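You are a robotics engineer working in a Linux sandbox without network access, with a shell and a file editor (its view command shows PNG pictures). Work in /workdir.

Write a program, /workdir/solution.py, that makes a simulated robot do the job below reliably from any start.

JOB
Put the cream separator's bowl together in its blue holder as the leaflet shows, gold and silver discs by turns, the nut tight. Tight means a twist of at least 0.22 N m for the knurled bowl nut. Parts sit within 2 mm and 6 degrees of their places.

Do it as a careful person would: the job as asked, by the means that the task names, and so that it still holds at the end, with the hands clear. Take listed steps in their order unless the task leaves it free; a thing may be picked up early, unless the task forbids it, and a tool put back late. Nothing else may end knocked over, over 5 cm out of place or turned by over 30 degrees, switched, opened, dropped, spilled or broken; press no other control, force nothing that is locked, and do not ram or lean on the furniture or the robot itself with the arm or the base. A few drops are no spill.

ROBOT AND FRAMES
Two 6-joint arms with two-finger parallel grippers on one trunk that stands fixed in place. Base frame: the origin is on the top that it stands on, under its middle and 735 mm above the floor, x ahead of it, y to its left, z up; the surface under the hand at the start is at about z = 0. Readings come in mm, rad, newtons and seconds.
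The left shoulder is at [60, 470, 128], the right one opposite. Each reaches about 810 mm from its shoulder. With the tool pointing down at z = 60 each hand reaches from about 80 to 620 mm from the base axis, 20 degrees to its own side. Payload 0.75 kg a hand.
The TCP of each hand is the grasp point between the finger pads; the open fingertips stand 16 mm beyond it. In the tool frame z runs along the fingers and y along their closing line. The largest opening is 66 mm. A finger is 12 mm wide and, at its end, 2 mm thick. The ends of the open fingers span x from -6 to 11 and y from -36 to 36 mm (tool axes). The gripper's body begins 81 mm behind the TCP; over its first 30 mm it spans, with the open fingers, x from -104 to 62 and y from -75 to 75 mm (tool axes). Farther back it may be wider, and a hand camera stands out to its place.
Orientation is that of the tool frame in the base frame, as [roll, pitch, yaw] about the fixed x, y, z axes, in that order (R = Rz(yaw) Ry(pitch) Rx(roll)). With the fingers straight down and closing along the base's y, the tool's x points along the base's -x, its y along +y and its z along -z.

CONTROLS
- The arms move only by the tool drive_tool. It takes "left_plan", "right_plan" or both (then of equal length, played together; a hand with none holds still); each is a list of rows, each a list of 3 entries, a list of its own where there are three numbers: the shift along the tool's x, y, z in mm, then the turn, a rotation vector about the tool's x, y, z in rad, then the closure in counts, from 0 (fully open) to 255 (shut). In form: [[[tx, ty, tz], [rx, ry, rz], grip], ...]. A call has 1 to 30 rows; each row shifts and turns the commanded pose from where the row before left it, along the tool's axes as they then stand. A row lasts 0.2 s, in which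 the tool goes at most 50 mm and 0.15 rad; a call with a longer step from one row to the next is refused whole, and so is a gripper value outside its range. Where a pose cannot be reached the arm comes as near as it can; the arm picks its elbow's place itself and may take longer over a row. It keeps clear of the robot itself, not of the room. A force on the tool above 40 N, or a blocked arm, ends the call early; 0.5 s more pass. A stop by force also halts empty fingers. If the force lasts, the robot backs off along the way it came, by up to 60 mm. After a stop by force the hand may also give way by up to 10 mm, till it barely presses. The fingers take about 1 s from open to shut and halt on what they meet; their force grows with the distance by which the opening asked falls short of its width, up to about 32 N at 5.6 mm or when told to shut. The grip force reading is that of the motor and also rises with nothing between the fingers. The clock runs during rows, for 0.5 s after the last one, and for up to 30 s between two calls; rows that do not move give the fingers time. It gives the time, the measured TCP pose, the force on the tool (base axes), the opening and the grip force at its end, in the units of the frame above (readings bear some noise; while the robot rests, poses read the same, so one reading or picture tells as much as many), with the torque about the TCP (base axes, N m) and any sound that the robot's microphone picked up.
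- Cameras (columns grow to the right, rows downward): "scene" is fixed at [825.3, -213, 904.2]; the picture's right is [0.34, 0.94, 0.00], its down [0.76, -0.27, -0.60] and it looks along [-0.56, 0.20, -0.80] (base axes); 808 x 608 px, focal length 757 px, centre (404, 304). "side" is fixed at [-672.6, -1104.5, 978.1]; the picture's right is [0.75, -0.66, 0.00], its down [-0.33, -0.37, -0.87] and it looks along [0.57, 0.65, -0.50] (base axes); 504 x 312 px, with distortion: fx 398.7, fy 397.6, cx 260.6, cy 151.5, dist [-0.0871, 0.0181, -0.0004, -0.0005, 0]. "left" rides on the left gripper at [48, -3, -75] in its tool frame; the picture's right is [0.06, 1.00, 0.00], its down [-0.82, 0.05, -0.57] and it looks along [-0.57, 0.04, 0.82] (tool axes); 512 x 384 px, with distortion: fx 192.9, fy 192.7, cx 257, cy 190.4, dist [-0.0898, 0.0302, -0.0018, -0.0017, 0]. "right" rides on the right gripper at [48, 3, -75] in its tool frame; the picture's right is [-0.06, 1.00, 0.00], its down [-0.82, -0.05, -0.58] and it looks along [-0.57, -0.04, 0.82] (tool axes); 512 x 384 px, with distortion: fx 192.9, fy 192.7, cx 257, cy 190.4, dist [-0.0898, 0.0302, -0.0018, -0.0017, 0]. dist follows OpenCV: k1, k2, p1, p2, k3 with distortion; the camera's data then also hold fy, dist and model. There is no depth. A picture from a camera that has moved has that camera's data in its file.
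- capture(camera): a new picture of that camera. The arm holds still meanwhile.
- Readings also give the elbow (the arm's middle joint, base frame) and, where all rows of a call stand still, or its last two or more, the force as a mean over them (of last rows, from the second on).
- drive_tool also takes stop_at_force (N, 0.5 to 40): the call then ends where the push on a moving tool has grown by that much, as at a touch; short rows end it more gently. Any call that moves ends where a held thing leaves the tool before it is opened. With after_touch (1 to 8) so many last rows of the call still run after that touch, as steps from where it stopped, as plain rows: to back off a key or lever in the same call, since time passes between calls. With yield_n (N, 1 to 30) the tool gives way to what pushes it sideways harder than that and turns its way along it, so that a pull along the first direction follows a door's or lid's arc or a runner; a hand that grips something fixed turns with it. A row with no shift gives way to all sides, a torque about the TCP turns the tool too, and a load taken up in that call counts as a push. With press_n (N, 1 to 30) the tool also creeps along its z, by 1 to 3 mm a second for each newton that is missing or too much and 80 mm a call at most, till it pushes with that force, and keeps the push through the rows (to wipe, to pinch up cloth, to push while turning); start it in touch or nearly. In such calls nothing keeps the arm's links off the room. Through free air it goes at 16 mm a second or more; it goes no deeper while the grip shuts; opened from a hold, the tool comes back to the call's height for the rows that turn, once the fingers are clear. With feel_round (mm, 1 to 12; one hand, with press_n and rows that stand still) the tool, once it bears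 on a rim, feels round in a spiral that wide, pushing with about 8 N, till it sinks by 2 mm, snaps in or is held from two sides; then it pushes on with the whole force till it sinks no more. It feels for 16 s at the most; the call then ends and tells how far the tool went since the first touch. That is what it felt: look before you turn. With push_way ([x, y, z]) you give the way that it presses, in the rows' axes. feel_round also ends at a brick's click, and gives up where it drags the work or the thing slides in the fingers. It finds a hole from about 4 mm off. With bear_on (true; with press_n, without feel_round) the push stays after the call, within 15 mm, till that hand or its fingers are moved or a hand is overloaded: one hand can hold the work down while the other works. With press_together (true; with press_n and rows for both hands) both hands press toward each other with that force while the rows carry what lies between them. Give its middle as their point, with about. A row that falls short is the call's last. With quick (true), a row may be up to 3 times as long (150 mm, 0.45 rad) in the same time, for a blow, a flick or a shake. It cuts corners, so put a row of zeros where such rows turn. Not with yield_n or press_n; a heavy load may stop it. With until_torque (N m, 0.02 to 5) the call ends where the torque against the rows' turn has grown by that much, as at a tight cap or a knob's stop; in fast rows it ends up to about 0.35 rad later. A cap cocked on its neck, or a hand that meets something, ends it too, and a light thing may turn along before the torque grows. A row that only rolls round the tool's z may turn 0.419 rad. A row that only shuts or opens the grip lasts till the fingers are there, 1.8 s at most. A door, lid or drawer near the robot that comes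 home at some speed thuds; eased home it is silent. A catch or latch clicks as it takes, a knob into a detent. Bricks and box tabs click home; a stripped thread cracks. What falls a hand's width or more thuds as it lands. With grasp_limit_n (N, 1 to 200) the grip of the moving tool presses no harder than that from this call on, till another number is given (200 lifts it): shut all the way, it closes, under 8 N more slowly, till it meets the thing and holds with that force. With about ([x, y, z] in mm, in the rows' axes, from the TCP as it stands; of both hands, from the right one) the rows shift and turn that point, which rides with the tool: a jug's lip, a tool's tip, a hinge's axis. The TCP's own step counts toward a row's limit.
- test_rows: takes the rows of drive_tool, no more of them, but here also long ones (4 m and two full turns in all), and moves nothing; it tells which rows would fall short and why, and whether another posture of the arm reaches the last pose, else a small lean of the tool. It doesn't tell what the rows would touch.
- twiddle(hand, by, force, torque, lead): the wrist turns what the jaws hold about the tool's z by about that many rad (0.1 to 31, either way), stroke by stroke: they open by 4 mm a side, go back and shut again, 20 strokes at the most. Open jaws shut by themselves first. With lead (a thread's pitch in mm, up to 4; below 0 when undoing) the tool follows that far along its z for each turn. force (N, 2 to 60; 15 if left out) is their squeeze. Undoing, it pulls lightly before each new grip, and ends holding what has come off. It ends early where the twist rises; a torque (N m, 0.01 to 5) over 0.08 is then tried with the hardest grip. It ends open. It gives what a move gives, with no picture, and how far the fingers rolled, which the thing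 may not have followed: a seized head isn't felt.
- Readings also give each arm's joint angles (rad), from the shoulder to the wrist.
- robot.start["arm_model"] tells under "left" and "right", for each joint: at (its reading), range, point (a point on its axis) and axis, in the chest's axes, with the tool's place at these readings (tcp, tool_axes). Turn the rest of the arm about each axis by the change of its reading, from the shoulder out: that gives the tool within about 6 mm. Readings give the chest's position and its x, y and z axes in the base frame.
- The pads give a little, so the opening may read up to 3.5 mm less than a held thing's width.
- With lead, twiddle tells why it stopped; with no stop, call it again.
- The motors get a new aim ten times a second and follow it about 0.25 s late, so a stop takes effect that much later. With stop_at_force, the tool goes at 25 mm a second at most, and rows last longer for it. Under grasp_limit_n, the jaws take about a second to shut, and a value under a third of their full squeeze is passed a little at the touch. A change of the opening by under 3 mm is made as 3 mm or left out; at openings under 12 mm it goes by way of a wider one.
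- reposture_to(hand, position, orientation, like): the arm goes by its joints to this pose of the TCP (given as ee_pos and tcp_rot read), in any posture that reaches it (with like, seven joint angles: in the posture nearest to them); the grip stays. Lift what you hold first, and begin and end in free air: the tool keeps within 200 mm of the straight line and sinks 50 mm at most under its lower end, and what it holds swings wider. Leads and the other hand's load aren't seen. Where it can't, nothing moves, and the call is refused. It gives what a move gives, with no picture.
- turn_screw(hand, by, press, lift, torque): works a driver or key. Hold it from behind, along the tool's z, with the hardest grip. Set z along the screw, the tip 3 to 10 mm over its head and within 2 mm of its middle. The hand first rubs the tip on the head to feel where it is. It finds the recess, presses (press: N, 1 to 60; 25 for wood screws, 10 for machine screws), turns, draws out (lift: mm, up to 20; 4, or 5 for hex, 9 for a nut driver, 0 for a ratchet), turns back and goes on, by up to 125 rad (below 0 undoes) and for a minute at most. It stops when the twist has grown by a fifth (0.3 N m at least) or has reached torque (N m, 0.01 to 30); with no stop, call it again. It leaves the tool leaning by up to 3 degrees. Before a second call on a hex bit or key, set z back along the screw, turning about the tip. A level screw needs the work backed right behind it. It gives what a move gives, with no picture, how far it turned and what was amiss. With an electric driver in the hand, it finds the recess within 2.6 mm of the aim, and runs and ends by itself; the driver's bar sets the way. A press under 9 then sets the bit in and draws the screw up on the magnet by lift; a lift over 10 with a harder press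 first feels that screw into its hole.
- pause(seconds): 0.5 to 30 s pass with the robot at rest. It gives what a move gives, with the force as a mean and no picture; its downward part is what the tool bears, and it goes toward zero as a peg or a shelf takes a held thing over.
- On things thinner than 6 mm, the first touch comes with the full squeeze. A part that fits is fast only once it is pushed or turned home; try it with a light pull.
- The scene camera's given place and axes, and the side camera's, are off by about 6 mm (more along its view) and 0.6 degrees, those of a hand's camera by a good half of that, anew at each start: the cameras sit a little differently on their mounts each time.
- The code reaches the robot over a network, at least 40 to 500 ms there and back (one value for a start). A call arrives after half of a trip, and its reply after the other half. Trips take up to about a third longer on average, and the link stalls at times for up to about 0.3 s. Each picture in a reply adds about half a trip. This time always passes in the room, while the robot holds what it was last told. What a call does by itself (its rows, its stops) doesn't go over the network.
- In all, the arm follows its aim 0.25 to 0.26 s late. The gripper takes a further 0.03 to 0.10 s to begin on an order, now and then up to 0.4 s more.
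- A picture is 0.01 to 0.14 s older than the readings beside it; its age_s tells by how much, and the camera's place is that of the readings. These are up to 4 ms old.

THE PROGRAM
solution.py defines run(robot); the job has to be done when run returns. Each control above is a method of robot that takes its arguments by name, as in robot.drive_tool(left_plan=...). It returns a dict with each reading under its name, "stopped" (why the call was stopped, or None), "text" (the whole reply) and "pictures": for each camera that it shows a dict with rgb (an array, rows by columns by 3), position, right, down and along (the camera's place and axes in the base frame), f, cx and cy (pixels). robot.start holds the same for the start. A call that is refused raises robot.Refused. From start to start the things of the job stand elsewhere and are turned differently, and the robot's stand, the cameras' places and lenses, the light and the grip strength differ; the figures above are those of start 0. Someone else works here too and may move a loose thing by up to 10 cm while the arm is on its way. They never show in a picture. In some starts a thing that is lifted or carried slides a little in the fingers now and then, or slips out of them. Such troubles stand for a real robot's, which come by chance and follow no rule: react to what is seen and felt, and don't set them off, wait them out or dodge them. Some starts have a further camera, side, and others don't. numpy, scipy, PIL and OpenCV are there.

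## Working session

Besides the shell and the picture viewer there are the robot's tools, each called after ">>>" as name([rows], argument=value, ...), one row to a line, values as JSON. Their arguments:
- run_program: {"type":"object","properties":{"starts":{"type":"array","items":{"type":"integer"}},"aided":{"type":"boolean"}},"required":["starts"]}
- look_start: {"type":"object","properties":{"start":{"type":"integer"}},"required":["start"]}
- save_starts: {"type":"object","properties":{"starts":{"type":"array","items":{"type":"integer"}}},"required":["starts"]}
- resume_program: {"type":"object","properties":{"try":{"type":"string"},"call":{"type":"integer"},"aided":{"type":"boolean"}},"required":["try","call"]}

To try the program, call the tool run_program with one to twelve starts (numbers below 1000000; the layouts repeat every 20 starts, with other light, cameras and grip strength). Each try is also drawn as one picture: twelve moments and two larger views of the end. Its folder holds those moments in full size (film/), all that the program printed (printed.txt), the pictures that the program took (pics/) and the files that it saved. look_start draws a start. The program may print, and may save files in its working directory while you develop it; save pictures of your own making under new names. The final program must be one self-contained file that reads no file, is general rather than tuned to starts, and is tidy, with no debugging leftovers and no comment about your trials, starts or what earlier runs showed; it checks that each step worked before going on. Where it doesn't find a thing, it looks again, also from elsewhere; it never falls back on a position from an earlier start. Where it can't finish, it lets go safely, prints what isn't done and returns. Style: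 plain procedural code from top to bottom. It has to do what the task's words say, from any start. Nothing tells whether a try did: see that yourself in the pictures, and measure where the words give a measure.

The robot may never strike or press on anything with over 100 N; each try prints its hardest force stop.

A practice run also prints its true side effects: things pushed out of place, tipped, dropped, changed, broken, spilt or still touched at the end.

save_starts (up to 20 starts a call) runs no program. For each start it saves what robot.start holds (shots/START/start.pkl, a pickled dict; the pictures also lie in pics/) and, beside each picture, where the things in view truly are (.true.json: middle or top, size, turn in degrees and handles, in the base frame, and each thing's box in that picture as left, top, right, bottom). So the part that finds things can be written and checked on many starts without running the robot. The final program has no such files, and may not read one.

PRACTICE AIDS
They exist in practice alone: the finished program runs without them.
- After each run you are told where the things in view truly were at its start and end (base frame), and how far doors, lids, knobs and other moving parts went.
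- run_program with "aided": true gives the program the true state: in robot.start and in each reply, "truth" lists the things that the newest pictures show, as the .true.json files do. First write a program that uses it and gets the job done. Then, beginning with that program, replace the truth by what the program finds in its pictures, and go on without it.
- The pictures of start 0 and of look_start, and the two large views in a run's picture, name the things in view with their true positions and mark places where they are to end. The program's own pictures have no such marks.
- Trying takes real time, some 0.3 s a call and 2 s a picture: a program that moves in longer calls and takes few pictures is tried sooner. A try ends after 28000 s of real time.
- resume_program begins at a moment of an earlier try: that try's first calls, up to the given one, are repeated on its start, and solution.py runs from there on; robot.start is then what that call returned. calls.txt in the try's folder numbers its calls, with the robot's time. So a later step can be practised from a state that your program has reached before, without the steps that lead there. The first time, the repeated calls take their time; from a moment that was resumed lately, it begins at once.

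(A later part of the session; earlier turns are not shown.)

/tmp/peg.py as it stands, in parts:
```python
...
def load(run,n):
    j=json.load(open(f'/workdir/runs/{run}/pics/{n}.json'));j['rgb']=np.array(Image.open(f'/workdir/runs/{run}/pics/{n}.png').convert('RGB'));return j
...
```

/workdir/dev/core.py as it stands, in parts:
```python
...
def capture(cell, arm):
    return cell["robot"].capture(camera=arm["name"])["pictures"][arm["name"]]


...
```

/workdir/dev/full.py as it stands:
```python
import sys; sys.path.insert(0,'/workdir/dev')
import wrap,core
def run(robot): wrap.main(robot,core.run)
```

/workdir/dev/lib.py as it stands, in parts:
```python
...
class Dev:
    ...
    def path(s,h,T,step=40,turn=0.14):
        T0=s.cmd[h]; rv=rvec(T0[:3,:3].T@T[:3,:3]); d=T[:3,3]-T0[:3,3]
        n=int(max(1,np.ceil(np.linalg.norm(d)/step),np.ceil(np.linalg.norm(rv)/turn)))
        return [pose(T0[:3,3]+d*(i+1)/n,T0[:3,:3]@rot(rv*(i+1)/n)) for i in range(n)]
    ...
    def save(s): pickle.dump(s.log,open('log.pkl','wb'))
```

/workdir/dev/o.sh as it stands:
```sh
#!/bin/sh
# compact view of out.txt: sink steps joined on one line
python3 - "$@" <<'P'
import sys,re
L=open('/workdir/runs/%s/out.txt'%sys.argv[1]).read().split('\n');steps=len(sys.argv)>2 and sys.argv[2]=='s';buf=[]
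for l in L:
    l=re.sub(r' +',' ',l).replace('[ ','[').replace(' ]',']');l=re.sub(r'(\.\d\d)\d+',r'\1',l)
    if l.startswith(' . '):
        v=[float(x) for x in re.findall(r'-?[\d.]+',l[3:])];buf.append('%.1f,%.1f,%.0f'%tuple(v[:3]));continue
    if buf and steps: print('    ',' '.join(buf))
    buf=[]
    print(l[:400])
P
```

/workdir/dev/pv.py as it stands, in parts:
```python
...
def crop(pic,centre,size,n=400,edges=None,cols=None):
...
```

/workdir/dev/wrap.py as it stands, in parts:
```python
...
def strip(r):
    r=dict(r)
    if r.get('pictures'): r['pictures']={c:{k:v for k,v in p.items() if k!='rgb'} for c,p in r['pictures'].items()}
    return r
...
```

>>> run_program(starts=[190,191,192,193,194,195,196,197,198,199])

```text
start 190: the program ran to its end; ended at 1257 s after 735 calls; force stops 0; side effects: none; picture: runs/052_start190/film.png
truly, at the start (base frame, mm): bowl spindle middle [458.0, -178.0, 64.0], turned -8.0 degrees; sealing ring middle [415.0, -260.0, 22.0], turned -90.0 degrees; milk distributor middle [476.0, -443.0, 35.0], turned -32.0 degrees; pipped disc middle [340.0, 270.0, 32.0], turned -90.0 degrees; plain disc middle [250.0, 185.0, 32.0], turned -90.0 degrees; pipped disc middle [250.0, 355.0, 32.0], turned -90.0 degrees; plain disc middle [340.0, 185.0, 32.0], turned -90.0 degrees; pipped disc middle [430.0, 270.0, 32.0], turned -90.0 degrees; plain disc middle [340.0, 355.0, 32.0], turned -90.0 degrees; pipped disc middle [430.0, 185.0, 32.0], turned -90.0 degrees; plain disc middle [250.0, 270.0, 32.0], turned -90.0 degrees; necked top disc middle [430.0, 355.0, 39.0], turned -90.0 degrees; bowl hood middle [210.0, -165.0, 46.0], turned -140.0 degrees; knurled bowl nut middle [260.0, -312.0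, 18.0], turned -73.0 degrees; separator bowl holder middle [335.0, 15.0, 24.0], turned -90.0 degrees; separator parts board middle [345.0, 15.0, 20.0], turned -90.0 degrees
truly, at the end (base frame, mm): bowl spindle middle [335.0, 15.0, 83.0], turned -3.0 degrees; sealing ring middle [335.0, 14.0, 49.0], turned -126.0 degrees; milk distributor middle [335.0, 15.0, 83.0], turned 29.0 degrees; pipped disc middle [335.0, 15.0, 73.0], turned -120.0 degrees; plain disc middle [336.0, 15.0, 77.0], turned -94.0 degrees; pipped disc middle [335.0, 15.0, 91.0], turned -119.0 degrees; plain disc middle [335.0, 15.0, 68.0], turned -109.0 degrees; pipped disc middle [335.0, 15.0, 82.0], turned -116.0 degrees; plain disc middle [335.0, 15.0, 95.0], turned -130.0 degrees; plain disc middle [335.0, 15.0, 86.0], turned -106.0 degrees; necked top disc middle [335.0, 15.0, 107.0], turned -125.0 degrees; bowl hood middle [335.0, 16.0, 89.0], turned -152.0 degrees; knurled bowl nut middle [335.0, 15.0, 135.0], turned -64.0 degrees; separator parts board middle [345.0, 15.0, 20.0], turned -90.0 degrees; separator bowl holder middle [335.0, 15.0, 24.0], turned -90.0 degrees
The bowl is together, and its nut has taken 0.34 N m.

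start 191: the program ran to its end; ended at 1300 s after 820 calls; force stops 0; side effects: none; picture: runs/052_start191/film.png
truly, at the start (base frame, mm): bowl spindle middle [452.0, -179.0, 64.0], turned -20.0 degrees; sealing ring middle [415.0, -360.0, 22.0], turned -90.0 degrees; milk distributor middle [508.0, -463.0, 36.0], turned 55.0 degrees; pipped disc middle [340.0, 170.0, 32.0], turned -90.0 degrees; plain disc middle [250.0, 85.0, 32.0], turned -90.0 degrees; pipped disc middle [250.0, 255.0, 32.0], turned -90.0 degrees; plain disc middle [340.0, 85.0, 32.0], turned -90.0 degrees; pipped disc middle [430.0, 170.0, 32.0], turned -90.0 degrees; plain disc middle [340.0, 255.0, 32.0], turned -90.0 degrees; pipped disc middle [430.0, 85.0, 32.0], turned -90.0 degrees; plain disc middle [250.0, 170.0, 32.0], turned -90.0 degrees; necked top disc middle [430.0, 255.0, 39.0], turned -90.0 degrees; bowl hood middle [245.0, -215.0, 46.0], turned 95.0 degrees; knurled bowl nut middle [288.0, -511.0, 18.0], turned -77.0 degrees; separator bowl holder middle [335.0, -85.0, 24.0], turned -90.0 degrees; separator parts board middle [345.0, -85.0, 20.0], turned -90.0 degrees
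truly, at the end (base frame, mm): bowl spindle middle [335.0, -85.0, 83.0], turned -2.0 degrees; sealing ring middle [334.0, -85.0, 49.0], turned -115.0 degrees; milk distributor middle [335.0, -85.0, 83.0], turned 100.0 degrees; pipped disc middle [335.0, -85.0, 73.0], turned -68.0 degrees; plain disc middle [335.0, -85.0, 77.0], turned -114.0 degrees; pipped disc middle [335.0, -85.0, 91.0], turned -143.0 degrees; plain disc middle [335.0, -85.0, 68.0], turned -56.0 degrees; pipped disc middle [335.0, -85.0, 82.0], turned -81.0 degrees; plain disc middle [335.0, -85.0, 95.0], turned -158.0 degrees; pipped disc middle [335.0, -86.0, 64.0], turned -57.0 degrees; plain disc middle [335.0, -85.0, 86.0], turned -54.0 degrees; necked top disc middle [335.0, -85.0, 107.0], turned -160.0 degrees; bowl hood middle [334.0, -85.0, 89.0], turned 87.0 degrees; knurled bowl nut middle [335.0, -85.0, 135.0], turned -135.0 degrees; separator bowl holder middle [335.0, -85.0, 24.0], turned -90.0 degrees; separator parts board middle [345.0, -85.0, 20.0], turned -90.0 degrees
Trying again: the silver disc is not on its seat.
The bowl is together, and its nut has taken 0.38 N m.

start 192: the program ran to its end; ended at 1259 s after 778 calls; force stops 0; side effects: none; picture: runs/052_start192/film.png
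truly, at the start (base frame, mm): bowl spindle middle [365.0, -139.0, 64.0], turned -29.0 degrees; sealing ring middle [415.0, -260.0, 22.0], turned -90.0 degrees; milk distributor middle [436.0, -439.0, 36.0], turned -72.0 degrees; pipped disc middle [340.0, 270.0, 32.0], turned -90.0 degrees; plain disc middle [250.0, 185.0, 32.0], turned -90.0 degrees; pipped disc middle [250.0, 355.0, 32.0], turned -90.0 degrees; plain disc middle [340.0, 185.0, 32.0], turned -90.0 degrees; pipped disc middle [430.0, 270.0, 32.0], turned -90.0 degrees; plain disc middle [340.0, 355.0, 32.0], turned -90.0 degrees; pipped disc middle [430.0, 185.0, 32.0], turned -90.0 degrees; plain disc middle [250.0, 270.0, 32.0], turned -90.0 degrees; necked top disc middle [430.0, 355.0, 39.0], turned -90.0 degrees; bowl hood middle [226.0, -157.0, 46.0], turned -43.0 degrees; knurled bowl nut middle [293.0, -333.0, 18.0], turned 87.0 degrees; separator bowl holder middle [335.0, 15.0, 24.0], turned -90.0 degrees; separator parts board middle [345.0, 15.0, 20.0], turned -90.0 degrees
truly, at the end (base frame, mm): bowl spindle middle [335.0, 15.0, 83.0], turned -2.0 degrees; sealing ring middle [335.0, 16.0, 49.0], turned -119.0 degrees; milk distributor middle [336.0, 15.0, 83.0], turned -23.0 degrees; pipped disc middle [336.0, 14.0, 73.0], turned -118.0 degrees; plain disc middle [336.0, 14.0, 77.0], turned -94.0 degrees; pipped disc middle [336.0, 15.0, 91.0], turned -116.0 degrees; plain disc middle [336.0, 14.0, 68.0], turned -108.0 degrees; pipped disc middle [336.0, 14.0, 82.0], turned -115.0 degrees; plain disc middle [336.0, 15.0, 95.0], turned -133.0 degrees; pipped disc middle [336.0, 14.0, 64.0], turned -116.0 degrees; plain disc middle [336.0, 14.0, 86.0], turned -109.0 degrees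; necked top disc middle [336.0, 15.0, 107.0], turned -135.0 degrees; bowl hood middle [336.0, 14.0, 89.0], turned -54.0 degrees; knurled bowl nut middle [335.0, 15.0, 135.0], turned 118.0 degrees; separator parts board middle [345.0, 15.0, 20.0], turned -90.0 degrees; separator bowl holder middle [335.0, 15.0, 24.0], turned -90.0 degrees
Trying again: the nut is not where it was.
Trying again: the fingers missed the nut.
The bowl is together, and its nut has taken 0.36 N m.

start 193: the program ran to its end; ended at 1261 s after 798 calls; force stops 0; side effects: none; picture: runs/052_start193/film.png
truly, at the start (base frame, mm): bowl spindle middle [458.0, -145.0, 64.0], turned 28.0 degrees; sealing ring middle [415.0, -360.0, 22.0], turned -90.0 degrees; milk distributor middle [472.0, -543.0, 35.0], turned 39.0 degrees; pipped disc middle [340.0, 170.0, 32.0], turned -90.0 degrees; plain disc middle [250.0, 85.0, 32.0], turned -90.0 degrees; pipped disc middle [250.0, 255.0, 32.0], turned -90.0 degrees; plain disc middle [340.0, 85.0, 32.0], turned -90.0 degrees; pipped disc middle [430.0, 170.0, 32.0], turned -90.0 degrees; plain disc middle [340.0, 255.0, 32.0], turned -90.0 degrees; pipped disc middle [430.0, 85.0, 32.0], turned -90.0 degrees; plain disc middle [250.0, 170.0, 32.0], turned -90.0 degrees; necked top disc middle [430.0, 255.0, 39.0], turned -90.0 degrees; bowl hood middle [180.0, -226.0, 44.0], turned 148.0 degrees; knurled bowl nut middle [271.0, -351.0, 18.0], turned -153.0 degrees; separator bowl holder middle [335.0, -85.0, 24.0], turned -90.0 degrees; separator parts board middle [345.0, -85.0, 20.0], turned -90.0 degrees
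truly, at the end (base frame, mm): bowl spindle middle [335.0, -85.0, 83.0], turned -2.0 degrees; sealing ring middle [335.0, -85.0, 49.0], turned -130.0 degrees; milk distributor middle [335.0, -85.0, 83.0], turned 103.0 degrees; pipped disc middle [335.0, -85.0, 73.0], turned -80.0 degrees; plain disc middle [335.0, -85.0, 77.0], turned -106.0 degrees; pipped disc middle [335.0, -85.0, 91.0], turned -77.0 degrees; plain disc middle [335.0, -85.0, 68.0], turned -111.0 degrees; pipped disc middle [335.0, -85.0, 82.0], turned -87.0 degrees; plain disc middle [335.0, -85.0, 95.0], turned -144.0 degrees; pipped disc middle [335.0, -84.0, 64.0], turned -113.0 degrees; plain disc middle [335.0, -85.0, 86.0], turned -114.0 degrees; necked top disc middle [335.0, -85.0, 107.0], turned -102.0 degrees; bowl hood middle [335.0, -84.0, 89.0], turned 131.0 degrees; knurled bowl nut middle [335.0, -85.0, 135.0], turned 82.0 degrees; separator bowl holder middle [335.0, -85.0, 24.0], turned -90.0 degrees; separator parts board middle [345.0, -85.0, 20.0], turned -90.0 degrees
Trying again: the gold disc did not go on.
The bowl is together, and its nut has taken 0.38 N m.

start 194: the program ran to its end; ended at 1304 s after 793 calls; force stops 0; side effects: none; picture: runs/052_start194/film.png
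truly, at the start (base frame, mm): bowl spindle middle [371.0, -130.0, 64.0], turned 143.0 degrees; sealing ring middle [415.0, -260.0, 22.0], turned -90.0 degrees; milk distributor middle [491.0, -264.0, 39.0], turned -76.0 degrees; pipped disc middle [340.0, 270.0, 32.0], turned -90.0 degrees; plain disc middle [250.0, 185.0, 32.0], turned -90.0 degrees; pipped disc middle [250.0, 355.0, 32.0], turned -90.0 degrees; plain disc middle [340.0, 185.0, 32.0], turned -90.0 degrees; pipped disc middle [430.0, 270.0, 32.0], turned -90.0 degrees; plain disc middle [340.0, 355.0, 32.0], turned -90.0 degrees; pipped disc middle [430.0, 185.0, 32.0], turned -90.0 degrees; plain disc middle [250.0, 270.0, 32.0], turned -90.0 degrees; necked top disc middle [430.0, 355.0, 39.0], turned -90.0 degrees; bowl hood middle [264.0, -188.0, 46.0], turned -170.0 degrees; knurled bowl nut middle [296.0, -407.0, 18.0], turned 131.0 degrees; separator bowl holder middle [335.0, 15.0, 24.0], turned -90.0 degrees; separator parts board middle [345.0, 15.0, 20.0], turned -90.0 degrees
truly, at the end (base frame, mm): bowl spindle middle [335.0, 15.0, 83.0], turned 178.0 degrees; sealing ring middle [335.0, 15.0, 49.0], turned -123.0 degrees; milk distributor middle [336.0, 15.0, 83.0], turned -21.0 degrees; pipped disc middle [336.0, 16.0, 73.0], turned -115.0 degrees; plain disc middle [336.0, 16.0, 77.0], turned -95.0 degrees; pipped disc middle [336.0, 15.0, 91.0], turned -115.0 degrees; plain disc middle [336.0, 16.0, 68.0], turned -106.0 degrees; pipped disc middle [335.0, 16.0, 82.0], turned -129.0 degrees; plain disc middle [335.0, 15.0, 95.0], turned -134.0 degrees; pipped disc middle [336.0, 16.0, 64.0], turned -116.0 degrees; plain disc middle [335.0, 15.0, 86.0], turned -105.0 degrees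; necked top disc middle [335.0, 15.0, 107.0], turned -126.0 degrees; bowl hood middle [336.0, 15.0, 89.0], turned -169.0 degrees; knurled bowl nut middle [335.0, 15.0, 135.0], turned -165.0 degrees; separator parts board middle [345.0, 15.0, 20.0], turned -90.0 degrees; separator bowl holder middle [335.0, 15.0, 24.0], turned -90.0 degrees
The bowl is together, and its nut has taken 0.28 N m.

start 195: the program ran to its end; ended at 1357 s after 848 calls; force stops 0; side effects: none; picture: runs/052_start195/film.png
truly, at the start (base frame, mm): bowl spindle middle [427.0, -215.0, 64.0], turned 131.0 degrees; sealing ring middle [415.0, -360.0, 22.0], turned -90.0 degrees; milk distributor middle [345.0, -463.0, 39.0], turned 73.0 degrees; pipped disc middle [340.0, 170.0, 32.0], turned -90.0 degrees; plain disc middle [250.0, 85.0, 32.0], turned -90.0 degrees; pipped disc middle [250.0, 255.0, 32.0], turned -90.0 degrees; plain disc middle [340.0, 85.0, 32.0], turned -90.0 degrees; pipped disc middle [430.0, 170.0, 32.0], turned -90.0 degrees; plain disc middle [340.0, 255.0, 32.0], turned -90.0 degrees; pipped disc middle [430.0, 85.0, 32.0], turned -90.0 degrees; plain disc middle [250.0, 170.0, 32.0], turned -90.0 degrees; necked top disc middle [430.0, 255.0, 39.0], turned -90.0 degrees; bowl hood middle [245.0, -233.0, 46.0], turned -72.0 degrees; knurled bowl nut middle [287.0, -366.0, 18.0], turned 46.0 degrees; separator bowl holder middle [335.0, -85.0, 24.0], turned -90.0 degrees; separator parts board middle [345.0, -85.0, 20.0], turned -90.0 degrees
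truly, at the end (base frame, mm): bowl spindle middle [335.0, -85.0, 83.0], turned 178.0 degrees; sealing ring middle [335.0, -84.0, 49.0], turned -131.0 degrees; milk distributor middle [335.0, -86.0, 83.0], turned 125.0 degrees; pipped disc middle [335.0, -86.0, 73.0], turned -87.0 degrees; plain disc middle [335.0, -86.0, 77.0], turned -112.0 degrees; pipped disc middle [335.0, -86.0, 91.0], turned -80.0 degrees; plain disc middle [335.0, -86.0, 68.0], turned -117.0 degrees; pipped disc middle [335.0, -86.0, 82.0], turned -89.0 degrees; plain disc middle [335.0, -86.0, 95.0], turned -142.0 degrees; pipped disc middle [335.0, -87.0, 64.0], turned -116.0 degrees; plain disc middle [334.0, -86.0, 86.0], turned -115.0 degrees; necked top disc middle [335.0, -86.0, 107.0], turned -100.0 degrees; bowl hood middle [334.0, -86.0, 89.0], turned -42.0 degrees; knurled bowl nut middle [335.0, -85.0, 135.0], turned -91.0 degrees; separator bowl holder middle [335.0, -85.0, 24.0], turned -90.0 degrees; separator parts board middle [345.0, -85.0, 20.0], turned -90.0 degrees
Trying again: the spindle is not in the hand.
Trying again: the hood is not in the hand.
Trying again: the nut is not in the hand.
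The bowl is together, and its nut has taken 0.42 N m.

start 196: the program ran to its end; ended at 1220 s after 802 calls; force stops 0; side effects: none; picture: runs/052_start196/film.png
truly, at the start (base frame, mm): bowl spindle middle [358.0, -110.0, 64.0], turned -16.0 degrees; sealing ring middle [415.0, -260.0, 22.0], turned -90.0 degrees; milk distributor middle [473.0, -390.0, 39.0], turned 90.0 degrees; pipped disc middle [340.0, 270.0, 32.0], turned -90.0 degrees; plain disc middle [250.0, 185.0, 32.0], turned -90.0 degrees; pipped disc middle [250.0, 355.0, 32.0], turned -90.0 degrees; plain disc middle [340.0, 185.0, 32.0], turned -90.0 degrees; pipped disc middle [430.0, 270.0, 32.0], turned -90.0 degrees; plain disc middle [340.0, 355.0, 32.0], turned -90.0 degrees; pipped disc middle [430.0, 185.0, 32.0], turned -90.0 degrees; plain disc middle [250.0, 270.0, 32.0], turned -90.0 degrees; necked top disc middle [430.0, 355.0, 39.0], turned -90.0 degrees; bowl hood middle [219.0, -189.0, 46.0], turned -158.0 degrees; knurled bowl nut middle [280.0, -350.0, 18.0], turned -110.0 degrees; separator bowl holder middle [335.0, 15.0, 24.0], turned -90.0 degrees; separator parts board middle [345.0, 15.0, 20.0], turned -90.0 degrees
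truly, at the end (base frame, mm): bowl spindle middle [335.0, 15.0, 83.0], turned -2.0 degrees; sealing ring middle [335.0, 15.0, 49.0], turned -127.0 degrees; milk distributor middle [335.0, 15.0, 83.0], turned 136.0 degrees; pipped disc middle [336.0, 15.0, 73.0], turned -115.0 degrees; plain disc middle [336.0, 15.0, 77.0], turned -100.0 degrees; pipped disc middle [336.0, 15.0, 91.0], turned -109.0 degrees; plain disc middle [336.0, 15.0, 68.0], turned -102.0 degrees; pipped disc middle [336.0, 15.0, 82.0], turned -130.0 degrees; plain disc middle [335.0, 15.0, 95.0], turned -131.0 degrees; pipped disc middle [336.0, 15.0, 64.0], turned -112.0 degrees; plain disc middle [335.0, 15.0, 86.0], turned -105.0 degrees; necked top disc middle [335.0, 15.0, 107.0], turned -129.0 degrees; bowl hood middle [336.0, 15.0, 89.0], turned -156.0 degrees; knurled bowl nut middle [335.0, 15.0, 135.0], turned -148.0 degrees; separator parts board middle [345.0, 15.0, 20.0], turned -90.0 degrees; separator bowl holder middle [335.0, 15.0, 24.0], turned -90.0 degrees
The bowl is together, and its nut has taken 0.39 N m.

start 197: the program ran to its end; ended at 1245 s after 781 calls; force stops 0; side effects: none; picture: runs/052_start197/film.png
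truly, at the start (base frame, mm): bowl spindle middle [376.0, -216.0, 64.0], turned 87.0 degrees; sealing ring middle [415.0, -310.0, 22.0], turned -90.0 degrees; milk distributor middle [325.0, -440.0, 39.0], turned 75.0 degrees; pipped disc middle [340.0, 220.0, 32.0], turned -90.0 degrees; plain disc middle [250.0, 135.0, 32.0], turned -90.0 degrees; pipped disc middle [250.0, 305.0, 32.0], turned -90.0 degrees; plain disc middle [340.0, 135.0, 32.0], turned -90.0 degrees; pipped disc middle [430.0, 220.0, 32.0], turned -90.0 degrees; plain disc middle [340.0, 305.0, 32.0], turned -90.0 degrees; pipped disc middle [430.0, 135.0, 32.0], turned -90.0 degrees; plain disc middle [250.0, 220.0, 32.0], turned -90.0 degrees; necked top disc middle [430.0, 305.0, 39.0], turned -90.0 degrees; bowl hood middle [252.0, -174.0, 46.0], turned 162.0 degrees; knurled bowl nut middle [272.0, -310.0, 18.0], turned 163.0 degrees; separator bowl holder middle [335.0, -35.0, 24.0], turned -90.0 degrees; separator parts board middle [345.0, -35.0, 20.0], turned -90.0 degrees
truly, at the end (base frame, mm): bowl spindle middle [335.0, -35.0, 83.0], turned 88.0 degrees; sealing ring middle [336.0, -35.0, 49.0], turned -127.0 degrees; milk distributor middle [334.0, -35.0, 83.0], turned 119.0 degrees; pipped disc middle [334.0, -35.0, 73.0], turned -107.0 degrees; plain disc middle [334.0, -35.0, 77.0], turned -95.0 degrees; pipped disc middle [334.0, -35.0, 91.0], turned -107.0 degrees; plain disc middle [334.0, -35.0, 68.0], turned -112.0 degrees; pipped disc middle [334.0, -35.0, 82.0], turned -106.0 degrees; plain disc middle [334.0, -35.0, 95.0], turned -118.0 degrees; pipped disc middle [334.0, -35.0, 64.0], turned -109.0 degrees; plain disc middle [334.0, -35.0, 86.0], turned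 -95.0 degrees; necked top disc middle [335.0, -35.0, 107.0], turned -129.0 degrees; bowl hood middle [334.0, -35.0, 89.0], turned 158.0 degrees; knurled bowl nut middle [335.0, -35.0, 135.0], turned 28.0 degrees; separator bowl holder middle [335.0, -35.0, 24.0], turned -90.0 degrees; separator parts board middle [345.0, -35.0, 20.0], turned -90.0 degrees
Trying again: the ring is not on its seat.
The bowl is together, and its nut has taken 0.40 N m.

start 198: the program ran to its end; ended at 1384 s after 705 calls; force stops 0; side effects: none; picture: runs/052_start198/film.png
truly, at the start (base frame, mm): bowl spindle middle [474.0, -259.0, 64.0], turned 98.0 degrees; sealing ring middle [415.0, -360.0, 22.0], turned -90.0 degrees; milk distributor middle [342.0, -487.0, 39.0], turned 135.0 degrees; pipped disc middle [340.0, 170.0, 32.0], turned -90.0 degrees; plain disc middle [250.0, 85.0, 32.0], turned -90.0 degrees; pipped disc middle [250.0, 255.0, 32.0], turned -90.0 degrees; plain disc middle [340.0, 85.0, 32.0], turned -90.0 degrees; pipped disc middle [430.0, 170.0, 32.0], turned -90.0 degrees; plain disc middle [340.0, 255.0, 32.0], turned -90.0 degrees; pipped disc middle [430.0, 85.0, 32.0], turned -90.0 degrees; plain disc middle [250.0, 170.0, 32.0], turned -90.0 degrees; necked top disc middle [430.0, 255.0, 39.0], turned -90.0 degrees; bowl hood middle [237.0, -262.0, 46.0], turned 16.0 degrees; knurled bowl nut middle [301.0, -360.0, 18.0], turned 18.0 degrees; separator bowl holder middle [335.0, -85.0, 24.0], turned -90.0 degrees; separator parts board middle [345.0, -85.0, 20.0], turned -90.0 degrees
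truly, at the end (base frame, mm): bowl spindle middle [335.0, -85.0, 83.0], turned 88.0 degrees; sealing ring middle [335.0, -85.0, 49.0], turned -129.0 degrees; milk distributor middle [335.0, -85.0, 83.0], turned -168.0 degrees; pipped disc middle [336.0, -85.0, 73.0], turned -78.0 degrees; plain disc middle [336.0, -85.0, 77.0], turned -107.0 degrees; pipped disc middle [335.0, -85.0, 91.0], turned -79.0 degrees; plain disc middle [336.0, -85.0, 68.0], turned -105.0 degrees; pipped disc middle [335.0, -85.0, 82.0], turned -165.0 degrees; plain disc middle [335.0, -84.0, 95.0], turned -158.0 degrees; pipped disc middle [336.0, -85.0, 64.0], turned -109.0 degrees; plain disc middle [335.0, -85.0, 86.0], turned -65.0 degrees; necked top disc middle [335.0, -84.0, 107.0], turned -101.0 degrees; bowl hood middle [336.0, -85.0, 89.0], turned 23.0 degrees; knurled bowl nut middle [335.0, -85.0, 135.0], turned -74.0 degrees; separator bowl holder middle [335.0, -85.0, 24.0], turned -90.0 degrees; separator parts board middle [345.0, -85.0, 20.0], turned -90.0 degrees
The bowl is together, and its nut has taken 0.37 N m.

start 199: the program ran to its end; ended at 1382 s after 911 calls; force stops 0; side effects: none; picture: runs/052_start199/film.png
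truly, at the start (base frame, mm): bowl spindle middle [369.0, -68.0, 64.0], turned 51.0 degrees; sealing ring middle [415.0, -210.0, 22.0], turned -90.0 degrees; milk distributor middle [519.0, -224.0, 30.0], turned 12.0 degrees; pipped disc middle [340.0, 320.0, 32.0], turned -90.0 degrees; plain disc middle [250.0, 235.0, 32.0], turned -90.0 degrees; pipped disc middle [250.0, 405.0, 32.0], turned -90.0 degrees; plain disc middle [340.0, 235.0, 32.0], turned -90.0 degrees; pipped disc middle [430.0, 320.0, 32.0], turned -90.0 degrees; plain disc middle [340.0, 405.0, 32.0], turned -90.0 degrees; pipped disc middle [430.0, 235.0, 32.0], turned -90.0 degrees; plain disc middle [250.0, 320.0, 32.0], turned -90.0 degrees; necked top disc middle [430.0, 405.0, 39.0], turned -90.0 degrees; bowl hood middle [297.0, -339.0, 46.0], turned 58.0 degrees; knurled bowl nut middle [260.0, -137.0, 18.0], turned -108.0 degrees; separator bowl holder middle [335.0, 65.0, 24.0], turned -90.0 degrees; separator parts board middle [345.0, 65.0, 20.0], turned -90.0 degrees
truly, at the end (base frame, mm): bowl spindle middle [335.0, 65.0, 83.0], turned 87.0 degrees; sealing ring middle [336.0, 66.0, 49.0], turned -121.0 degrees; milk distributor middle [336.0, 65.0, 83.0], turned 65.0 degrees; pipped disc middle [336.0, 65.0, 73.0], turned -122.0 degrees; plain disc middle [336.0, 65.0, 77.0], turned -100.0 degrees; pipped disc middle [336.0, 65.0, 91.0], turned -137.0 degrees; plain disc middle [336.0, 65.0, 68.0], turned -111.0 degrees; pipped disc middle [336.0, 65.0, 82.0], turned -125.0 degrees; plain disc middle [336.0, 65.0, 95.0], turned -147.0 degrees; pipped disc middle [336.0, 65.0, 64.0], turned -133.0 degrees; plain disc middle [336.0, 65.0, 86.0], turned -117.0 degrees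; necked top disc middle [336.0, 65.0, 107.0], turned -145.0 degrees; bowl hood middle [336.0, 65.0, 89.0], turned 95.0 degrees; knurled bowl nut middle [335.0, 65.0, 135.0], turned -127.0 degrees; separator bowl holder middle [335.0, 65.0, 24.0], turned -90.0 degrees; separator parts board middle [345.0, 65.0, 20.0], turned -90.0 degrees
Trying again: the ring is not on its seat.
Trying again: the nut sat askew in the fingers.
Trying again: the nut sat askew in the fingers.
Trying again: the nut sat askew in the fingers.
Trying again: the nut sat askew in the fingers.
The bowl is together, and its nut has taken 0.35 N m.
```

```bash
cd /workdir; python3 - <<'P'
from PIL import Image,ImageDraw
import glob,os,json
W,H=404,304
m=Image.new('RGB',(W*4,H*3))
for k,s in enumerate(range(190,200)):
    f=sorted(glob.glob(f'runs/052_start{s}/film/*.png'))[-1]
    im=Image.open(f).convert('RGB').resize((W,H));ImageDraw.Draw(im).text((4,4),str(s),fill=(255,255,0));m.paste(im,(k%4*W,k//4*H))
m.save('dev/ends.png')
key=lambda f:int(os.path.basename(f).split('_')[0])
for s,lo,hi in((199,690,2000),(190,195,300)):
    print(s,[(os.path.basename(f)[:-5],[round(x) for x in json.load(open(f))['position']]) for f in sorted(glob.glob(f'runs/052_start{s}/pics/*.json'),key=key) if lo<key(f)<hi and 'true' not in f])
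P
tail -3 runs/052_start195/calls.txt
```

```text
199 [('706_right', [301, -11, 198]), ('708_right', [235, -180, 156]), ('710_right', [234, -180, 127]), ('720_right', [232, -183, 127]), ('722_right', [228, -57, 133]), ('735_left', [213, 55, 144]), ('737_left', [211, 57, 122]), ('748_left', [210, 57, 124]), ('750_left', [202, 54, 139]), ('763_left', [205, 49, 154]), ('765_left', [204, 52, 129]), ('774_left', [204, 53, 126]), ('776_left', [206, 49, 141]), ('790_left', [215, 52, 156]), ('792_left', [212, 65, 116]), ('803_left', [211, 69, 121]), ('805_left', [202, 61, 131]), ('818_left', [216, 50, 153]), ('820_left', [212, 65, 115]), ('832_left', [211, 70, 121]), ('834_left', [200, 64, 131]), ('847_left', [213, 50, 155]), ('849_left', [214, 52, 128]), ('858_left', [213, 54, 124]), ('861_left', [355, 26, 277]), ('864_left', [356, 26, 255]), ('868_left', [355, 29, 244]), ('884_left', [389, 66, 254]), ('887_left', [359, 31, 246]), ('901_left', [354, 31, 229]), ('903_left', [355, 29, 247]), ('914_left', [353, 30, 227]), ('916_left', [354, 28, 242]), ('927_left', [354, 30, 226]), ('929_left', [356, 29, 243]), ('944_left', [353, 29, 226]), ('949_left', [353, 28, 227]), ('955_left', [352, 29, 226]), ('969_left', [328, 30, 249])]
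190 [('225_right', [300, -53, 186]), ('229_left', [387, 219, 151]), ('231_left', [384, 219, 126]), ('241_left', [381, 220, 124]), ('243_left', [291, 84, 224]), ('245_left', [293, 83, 204]), ('253_left', [292, 84, 167]), ('278_left', [294, 84, 136]), ('280_left', [302, 223, 156]), ('282_left', [301, 228, 129]), ('293_left', [299, 230, 132]), ('295_left', [302, 67, 249]), ('297_left', [306, 66, 229])]
846 1350.7 s drive_tool
847 1350.7 s capture
848 1357.0 s drive_tool
```

View /workdir/dev/ends.png

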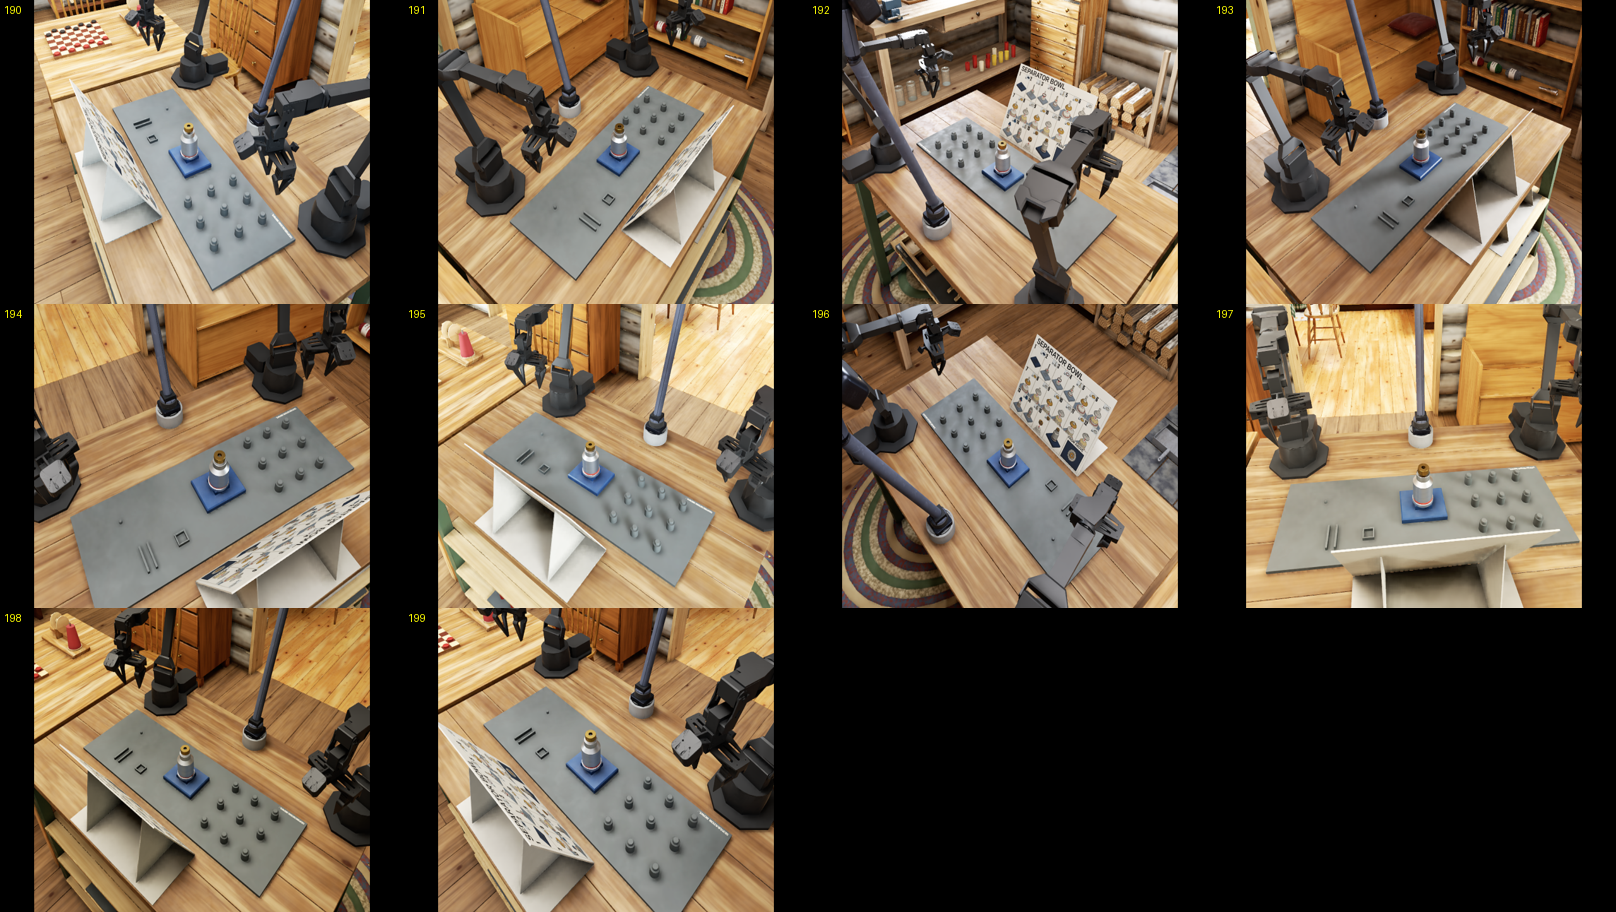

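```bash
cd /workdir; python3 - <<'P'
from PIL import Image,ImageDraw
L=[(190,'278_left')]+[(199,f'{n}_left') for n in (737,748,765,774,790,792,803,820,832,849,858)]
W,H=400,300
m=Image.new('RGB',(W*4,H*3))
for k,(s,n) in enumerate(L):
    im=Image.open(f'runs/052_start{s}/pics/{n}.png').convert('RGB').crop((116,60,396,270)).resize((W,H),Image.LANCZOS);ImageDraw.Draw(im).text((4,4),f'{s} {n}',fill=(255,255,0));m.paste(im,(k%4*W,k//4*H))
m.save('dev/inc.png')
P
cat > solution.py <<'P'
def run(robot):
    r=robot.capture(camera="scene")
    for src in (robot.start,r):
        for t in src.get("truth",[]): print(t["name"],t["centre"],t.get("tilt"))
        print()
P
```

```text
(no output)
```

View /workdir/dev/inc.png

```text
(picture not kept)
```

```bash
cd /workdir; cp dev/solution_052.py solution.py; f=$(ls shots/*/pics/*scene.true.json | head -1); python3 -c "
import json,sys
d=json.load(open('$f'));print(json.dumps(d)[:900])"
```

```text
{"time_s": 0.0, "things": [{"name": "bowl spindle", "centre": [464.0, -147.0, 64.0], "size": [66.0, 66.0, 109.0], "yaw": 66.0, "tilt": 0, "foot_top_z": [9.0, 118.0], "box": [317, 459, 373, 524]}, {"name": "sealing ring", "centre": [415.0, -260.0, 22.0], "size": [60.0, 60.0, 5.0], "yaw": -90.0, "tilt": 0, "foot_top_z": [19.0, 24.0], "box": [219, 467, 269, 516]}, {"name": "milk distributor", "centre": [353.0, -391.0, 39.0], "size": [48.0, 48.0, 60.0], "yaw": -34.0, "tilt": 0, "foot_top_z": [9.0, 69.0], "box": [107, 456, 150, 503]}, {"name": "pipped disc", "centre": [340.0, 270.0, 32.0], "size": [50.0, 50.0, 12.0], "yaw": -90.0, "tilt": 0, "foot_top_z": [26.0, 38.0], "box": [584, 306, 620, 336]}, {"name": "plain disc", "centre": [250.0, 185.0, 32.0], "size": [50.0, 50.0, 12.0], "yaw": -90.0, "tilt": 0, "foot_top_z": [26.0, 38.0], "box":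 [503, 275, 537, 304]}, {"name": "pipped disc", "centre
```

```bash
cd /workdir; cp dev/full.py solution.py; cat dev/replay.py
```

```text
"""A robot that replays a logged try (valid while the calls are the same)."""
import sys,pickle,glob; sys.path.insert(0,'/workdir/dev')
import numpy as np
from PIL import Image
class End(BaseException): pass
class Replay:
    class Refused(Exception): pass
    def __init__(s,run,at=0,until=10**9):
        s.L=pickle.load(open(f'/workdir/runs/{run}/log.pkl','rb'));s.i=at;s.until=until;d=f'/workdir/runs/{run}/pics/'
        files=sorted((f for f in glob.glob(d+'*.png') if '/000_' not in f),key=lambda f:int(f.split('/')[-1].split('_')[0]))
        caps=[i for i,l in enumerate(s.L) if l[0]=='capture'];s.files=dict(zip(caps,files[len(files)-len(caps):]))
        s.start=s.L[0][2];s.log=s.L[:at+1]
        for c,p in (s.start.get('pictures') or {}).items():
            try: p['rgb']=np.array(Image.open(d+f'000_{c}.png').convert('RGB'))
            except FileNotFoundError: pass
    def reply(s,i):
        r=dict(s.L[i][2])
        if i in s.files: r['pictures']={c:dict(p,rgb=np.array(Image.open(s.files[i]).convert('RGB'))) for c,p in r['pictures'].items()}
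        return r
    def __getattr__(s,name):
        def call(**kw):
            s.i+=1
            if s.i>=len(s.L) or s.i>s.until or s.L[s.i][0]!=name: raise End(s.i,name)
            s.log.append(s.L[s.i]);return s.reply(s.i)
        return call
def cell_at(run,k):
    cell,n=pickle.load(open(f'/workdir/runs/{run}/cell{k}.pkl','rb'));cell['robot']=Replay(run,n);return cell
```

>>> run_program(starts=[199])

```text
start 199: the program ran to its end; ended at 1143 s after 747 calls; force stops 0; side effects: none; picture: runs/053_start199/film.png
truly, at the start (base frame, mm): bowl spindle middle [369.0, -68.0, 64.0], turned 51.0 degrees; sealing ring middle [415.0, -210.0, 22.0], turned -90.0 degrees; milk distributor middle [519.0, -224.0, 30.0], turned 12.0 degrees; pipped disc middle [340.0, 320.0, 32.0], turned -90.0 degrees; plain disc middle [250.0, 235.0, 32.0], turned -90.0 degrees; pipped disc middle [250.0, 405.0, 32.0], turned -90.0 degrees; plain disc middle [340.0, 235.0, 32.0], turned -90.0 degrees; pipped disc middle [430.0, 320.0, 32.0], turned -90.0 degrees; plain disc middle [340.0, 405.0, 32.0], turned -90.0 degrees; pipped disc middle [430.0, 235.0, 32.0], turned -90.0 degrees; plain disc middle [250.0, 320.0, 32.0], turned -90.0 degrees; necked top disc middle [430.0, 405.0, 39.0], turned -90.0 degrees; bowl hood middle [297.0, -339.0, 46.0], turned 58.0 degrees; knurled bowl nut middle [260.0, -137.0, 18.0], turned -108.0 degrees; separator bowl holder middle [335.0, 65.0, 24.0], turned -90.0 degrees; separator parts board middle [345.0, 65.0, 20.0], turned -90.0 degrees
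truly, at the end (base frame, mm): bowl spindle middle [335.0, 65.0, 83.0], turned 88.0 degrees; sealing ring middle [335.0, 64.0, 49.0], turned -122.0 degrees; milk distributor middle [335.0, 65.0, 83.0], turned 9.0 degrees; pipped disc middle [336.0, 65.0, 73.0], turned -131.0 degrees; plain disc middle [336.0, 65.0, 77.0], turned -103.0 degrees; pipped disc middle [336.0, 66.0, 91.0], turned -134.0 degrees; plain disc middle [336.0, 65.0, 68.0], turned -114.0 degrees; pipped disc middle [336.0, 66.0, 82.0], turned -127.0 degrees; plain disc middle [335.0, 66.0, 95.0], turned -135.0 degrees; pipped disc middle [336.0, 66.0, 64.0], turned -137.0 degrees; plain disc middle [336.0, 66.0, 86.0], turned -115.0 degrees; necked top disc middle [335.0, 66.0, 107.0], turned -136.0 degrees; bowl hood middle [335.0, 64.0, 89.0], turned 94.0 degrees; knurled bowl nut middle [335.0, 65.0, 135.0], turned -176.0 degrees; separator bowl holder middle [335.0, 65.0, 24.0], turned -90.0 degrees; separator parts board middle [345.0, 65.0, 20.0], turned -90.0 degrees
None calls 748 cpu 76
```

```bash
cd /workdir; cp dev/solution_052.py solution.py; sh dev/o.sh 053_start199 | awk '/===== 13/{f=1} f' | head -40; echo; echo "all picks with a lean:"; grep -H "^pick" runs/0[3-5]*/out.txt | python3 -c "
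import sys,re
n=0
for l in sys.stdin:
    v=[float(x) for x in re.findall(r'-?\d+\.?\d*(?:e-?\d+)?',l.split(':',1)[1])];n+=1
    if 0.012<v[-1]<0.45: print(l.split('/')[1],re.sub(' +',' ',l.split(':',1)[1].strip()))
print(n)
"; grep -c askew runs/0[3-5]*/printed.txt runs/0[3-5]*/out.txt | grep -v ":0"
```

```text
===== 13 nut # 605
pick nut right 0.98 0.0 [-75.26 -201.92 8.78] 0.0
 at [-0.24 0.32 0.54]
 shake [-1. -2.2 -0.3] [5.84 7.25 8.85] 32.3
put [-114.67 -67.69 27.68] 1.72 0.04 0.0
 shake [-0.8 -1.8 -0.1] [1.9 11.08 15.58] 66.0
pick nut left -3.14 0.0 [-116.17 -65.77 9.83] 0.0
 at [0.76 -1.22 1.24]
 shake [-0. -1.8 -1.71] [0.98 -2.44 -2.09] 32.3
hold nut 0.91 [-1.21 0.1 1.25 -0. -0.02 -0.] 32.3
hold nut 0.74 [0.3 -0.07 0.26 -0. -0. -0.] 32.3
 down 118 [1.48 1.65 -0.15] 0.00
 down 110 [-0.24 0.44 0.07] 0.00
 down 103.5 [-1.24 -0. -4.72] 0.02
 shake [-1.81 1.59 0.99] [5.64 8.76 16.93] 66.0
sits True nut [0.15 -0.82 -1.02] 0.0 0.79
===== 14 tighten # 667
nut [0.58 -0.33 7.72] [0.31 -0.57 0.09] 0.00
 shake [-0.2 -1.2 0.] [-5.3 -7.19 7.67] 32.3
 shake [-0.4 -0.2 0.] [-2.51 -2.07 2.17] 52.1
nut [-0.24 -0.11 6.58] [0.14 -0.74 -0.23] 0.00
 shake [-0.5 -1.5 0.09] [-1.72 -0.61 0.63] 32.5
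 shake [0.1 0.3 -0.] [-3.99 1.2 -1.51] 52.2
nut [-0.34 0.12 4.91] [-0.69 0.25 -0.84] 0.00
 shake [-1.61 -0.53 0.2] [-1.44 -0.04 0.26] 32.3
 shake [-0.4 -0.4 0.1] [-4.71 -0.19 1.1] 52.2
nut [0.06 -0.61 3.94] [1.14 1.15 -1.8] 0.00
 shake [-1.02 -0.43 0.18] [-2.11 0.96 -1.03] 32.3
 shake [-3.21 -0.11 0.2] [-4.14 1.47 -1.48] 52.2
nut [0.15 -0.29 2.03] [3.43 1.8 -1.88] 0.00
nut [0.14 -0.11 2.1] [0.25 0.28 0.56] 0.01
 shake [-0.8 0.8 -0.01] [3.83 0.28 1.61] 32.6
 shake [-0. -0.1 0.2] [-0.09 0.78 -0.6] 52.2
nut [-0.04 -0.02 0.69] [0.66 -0.6 -0.23] 0.01
 shake [-0.61 0.08 0.12] [0.91 -1.08 2.48] 32.5
#712 STOPPED stopped in row 27 (left hand): the torque grew by the amount asked; the commanded pose is now the measured one
 shake [-0.2 -0.4 -0.] [0. 0. 0.] 52.2
nut [0.01 0.34 -0.4] [0.87 -0.47 -1.44] 0.01
 shake [0.5 0.4 -0.1] [0.24 0.33 -0.66] 33.1
twists 0.10 [0. 0.17 0.24 0.29 0.21 0.17 0.09] 32.8

all picks with a lean:
030_start107 pick ring right -1.571 0.64 [ 66.9 -281.73 17.13] 0.296
030_start111 pick distributor right -0.393 0.0 [ 164.05 -377.83 8.34] 0.328
030_start114 pick silver disc left -0.393 0.16 [ 4.5 339.85 27.05] 0.014
034_start110 pick distributor right 0.0 0.4 [ 141.52 -449.15 6.83] 0.269
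043_start162 pick silver disc left 0.0 0.48 [ 4.64 339.21 29.59] 0.021
044_start167 pick hood right 1.178 0.0 [-152.68 -155.09 6.7 ] 0.208
046_start170 pick distributor right 0.0 0.4 [ 141.3 -448.76 6.82] 0.269
046_start171 pick distributor right 0.0 0.0 [ 163.62 -378.04 9.21] 0.329
046_start171 pick hood right 0.785 0.0 [ -74.02 -189.78 9.64] 0.014
046_start172 pick distributor right 0.196 0.32 [ 101.18 -444.7 7.53] 0.321
046_start172 pick gold disc left 0.393 0.16 [-2.23 -1.58 98.43] 0.371
046_start172 pick gold disc left 0.393 0.16 [-2.13 -1.63 97.96] 0.368
046_start173 pick hood right 1.178 0.0 [-146.31 -140.87 7.73] 0.25
474
runs/052_start199/printed.txt:4
```

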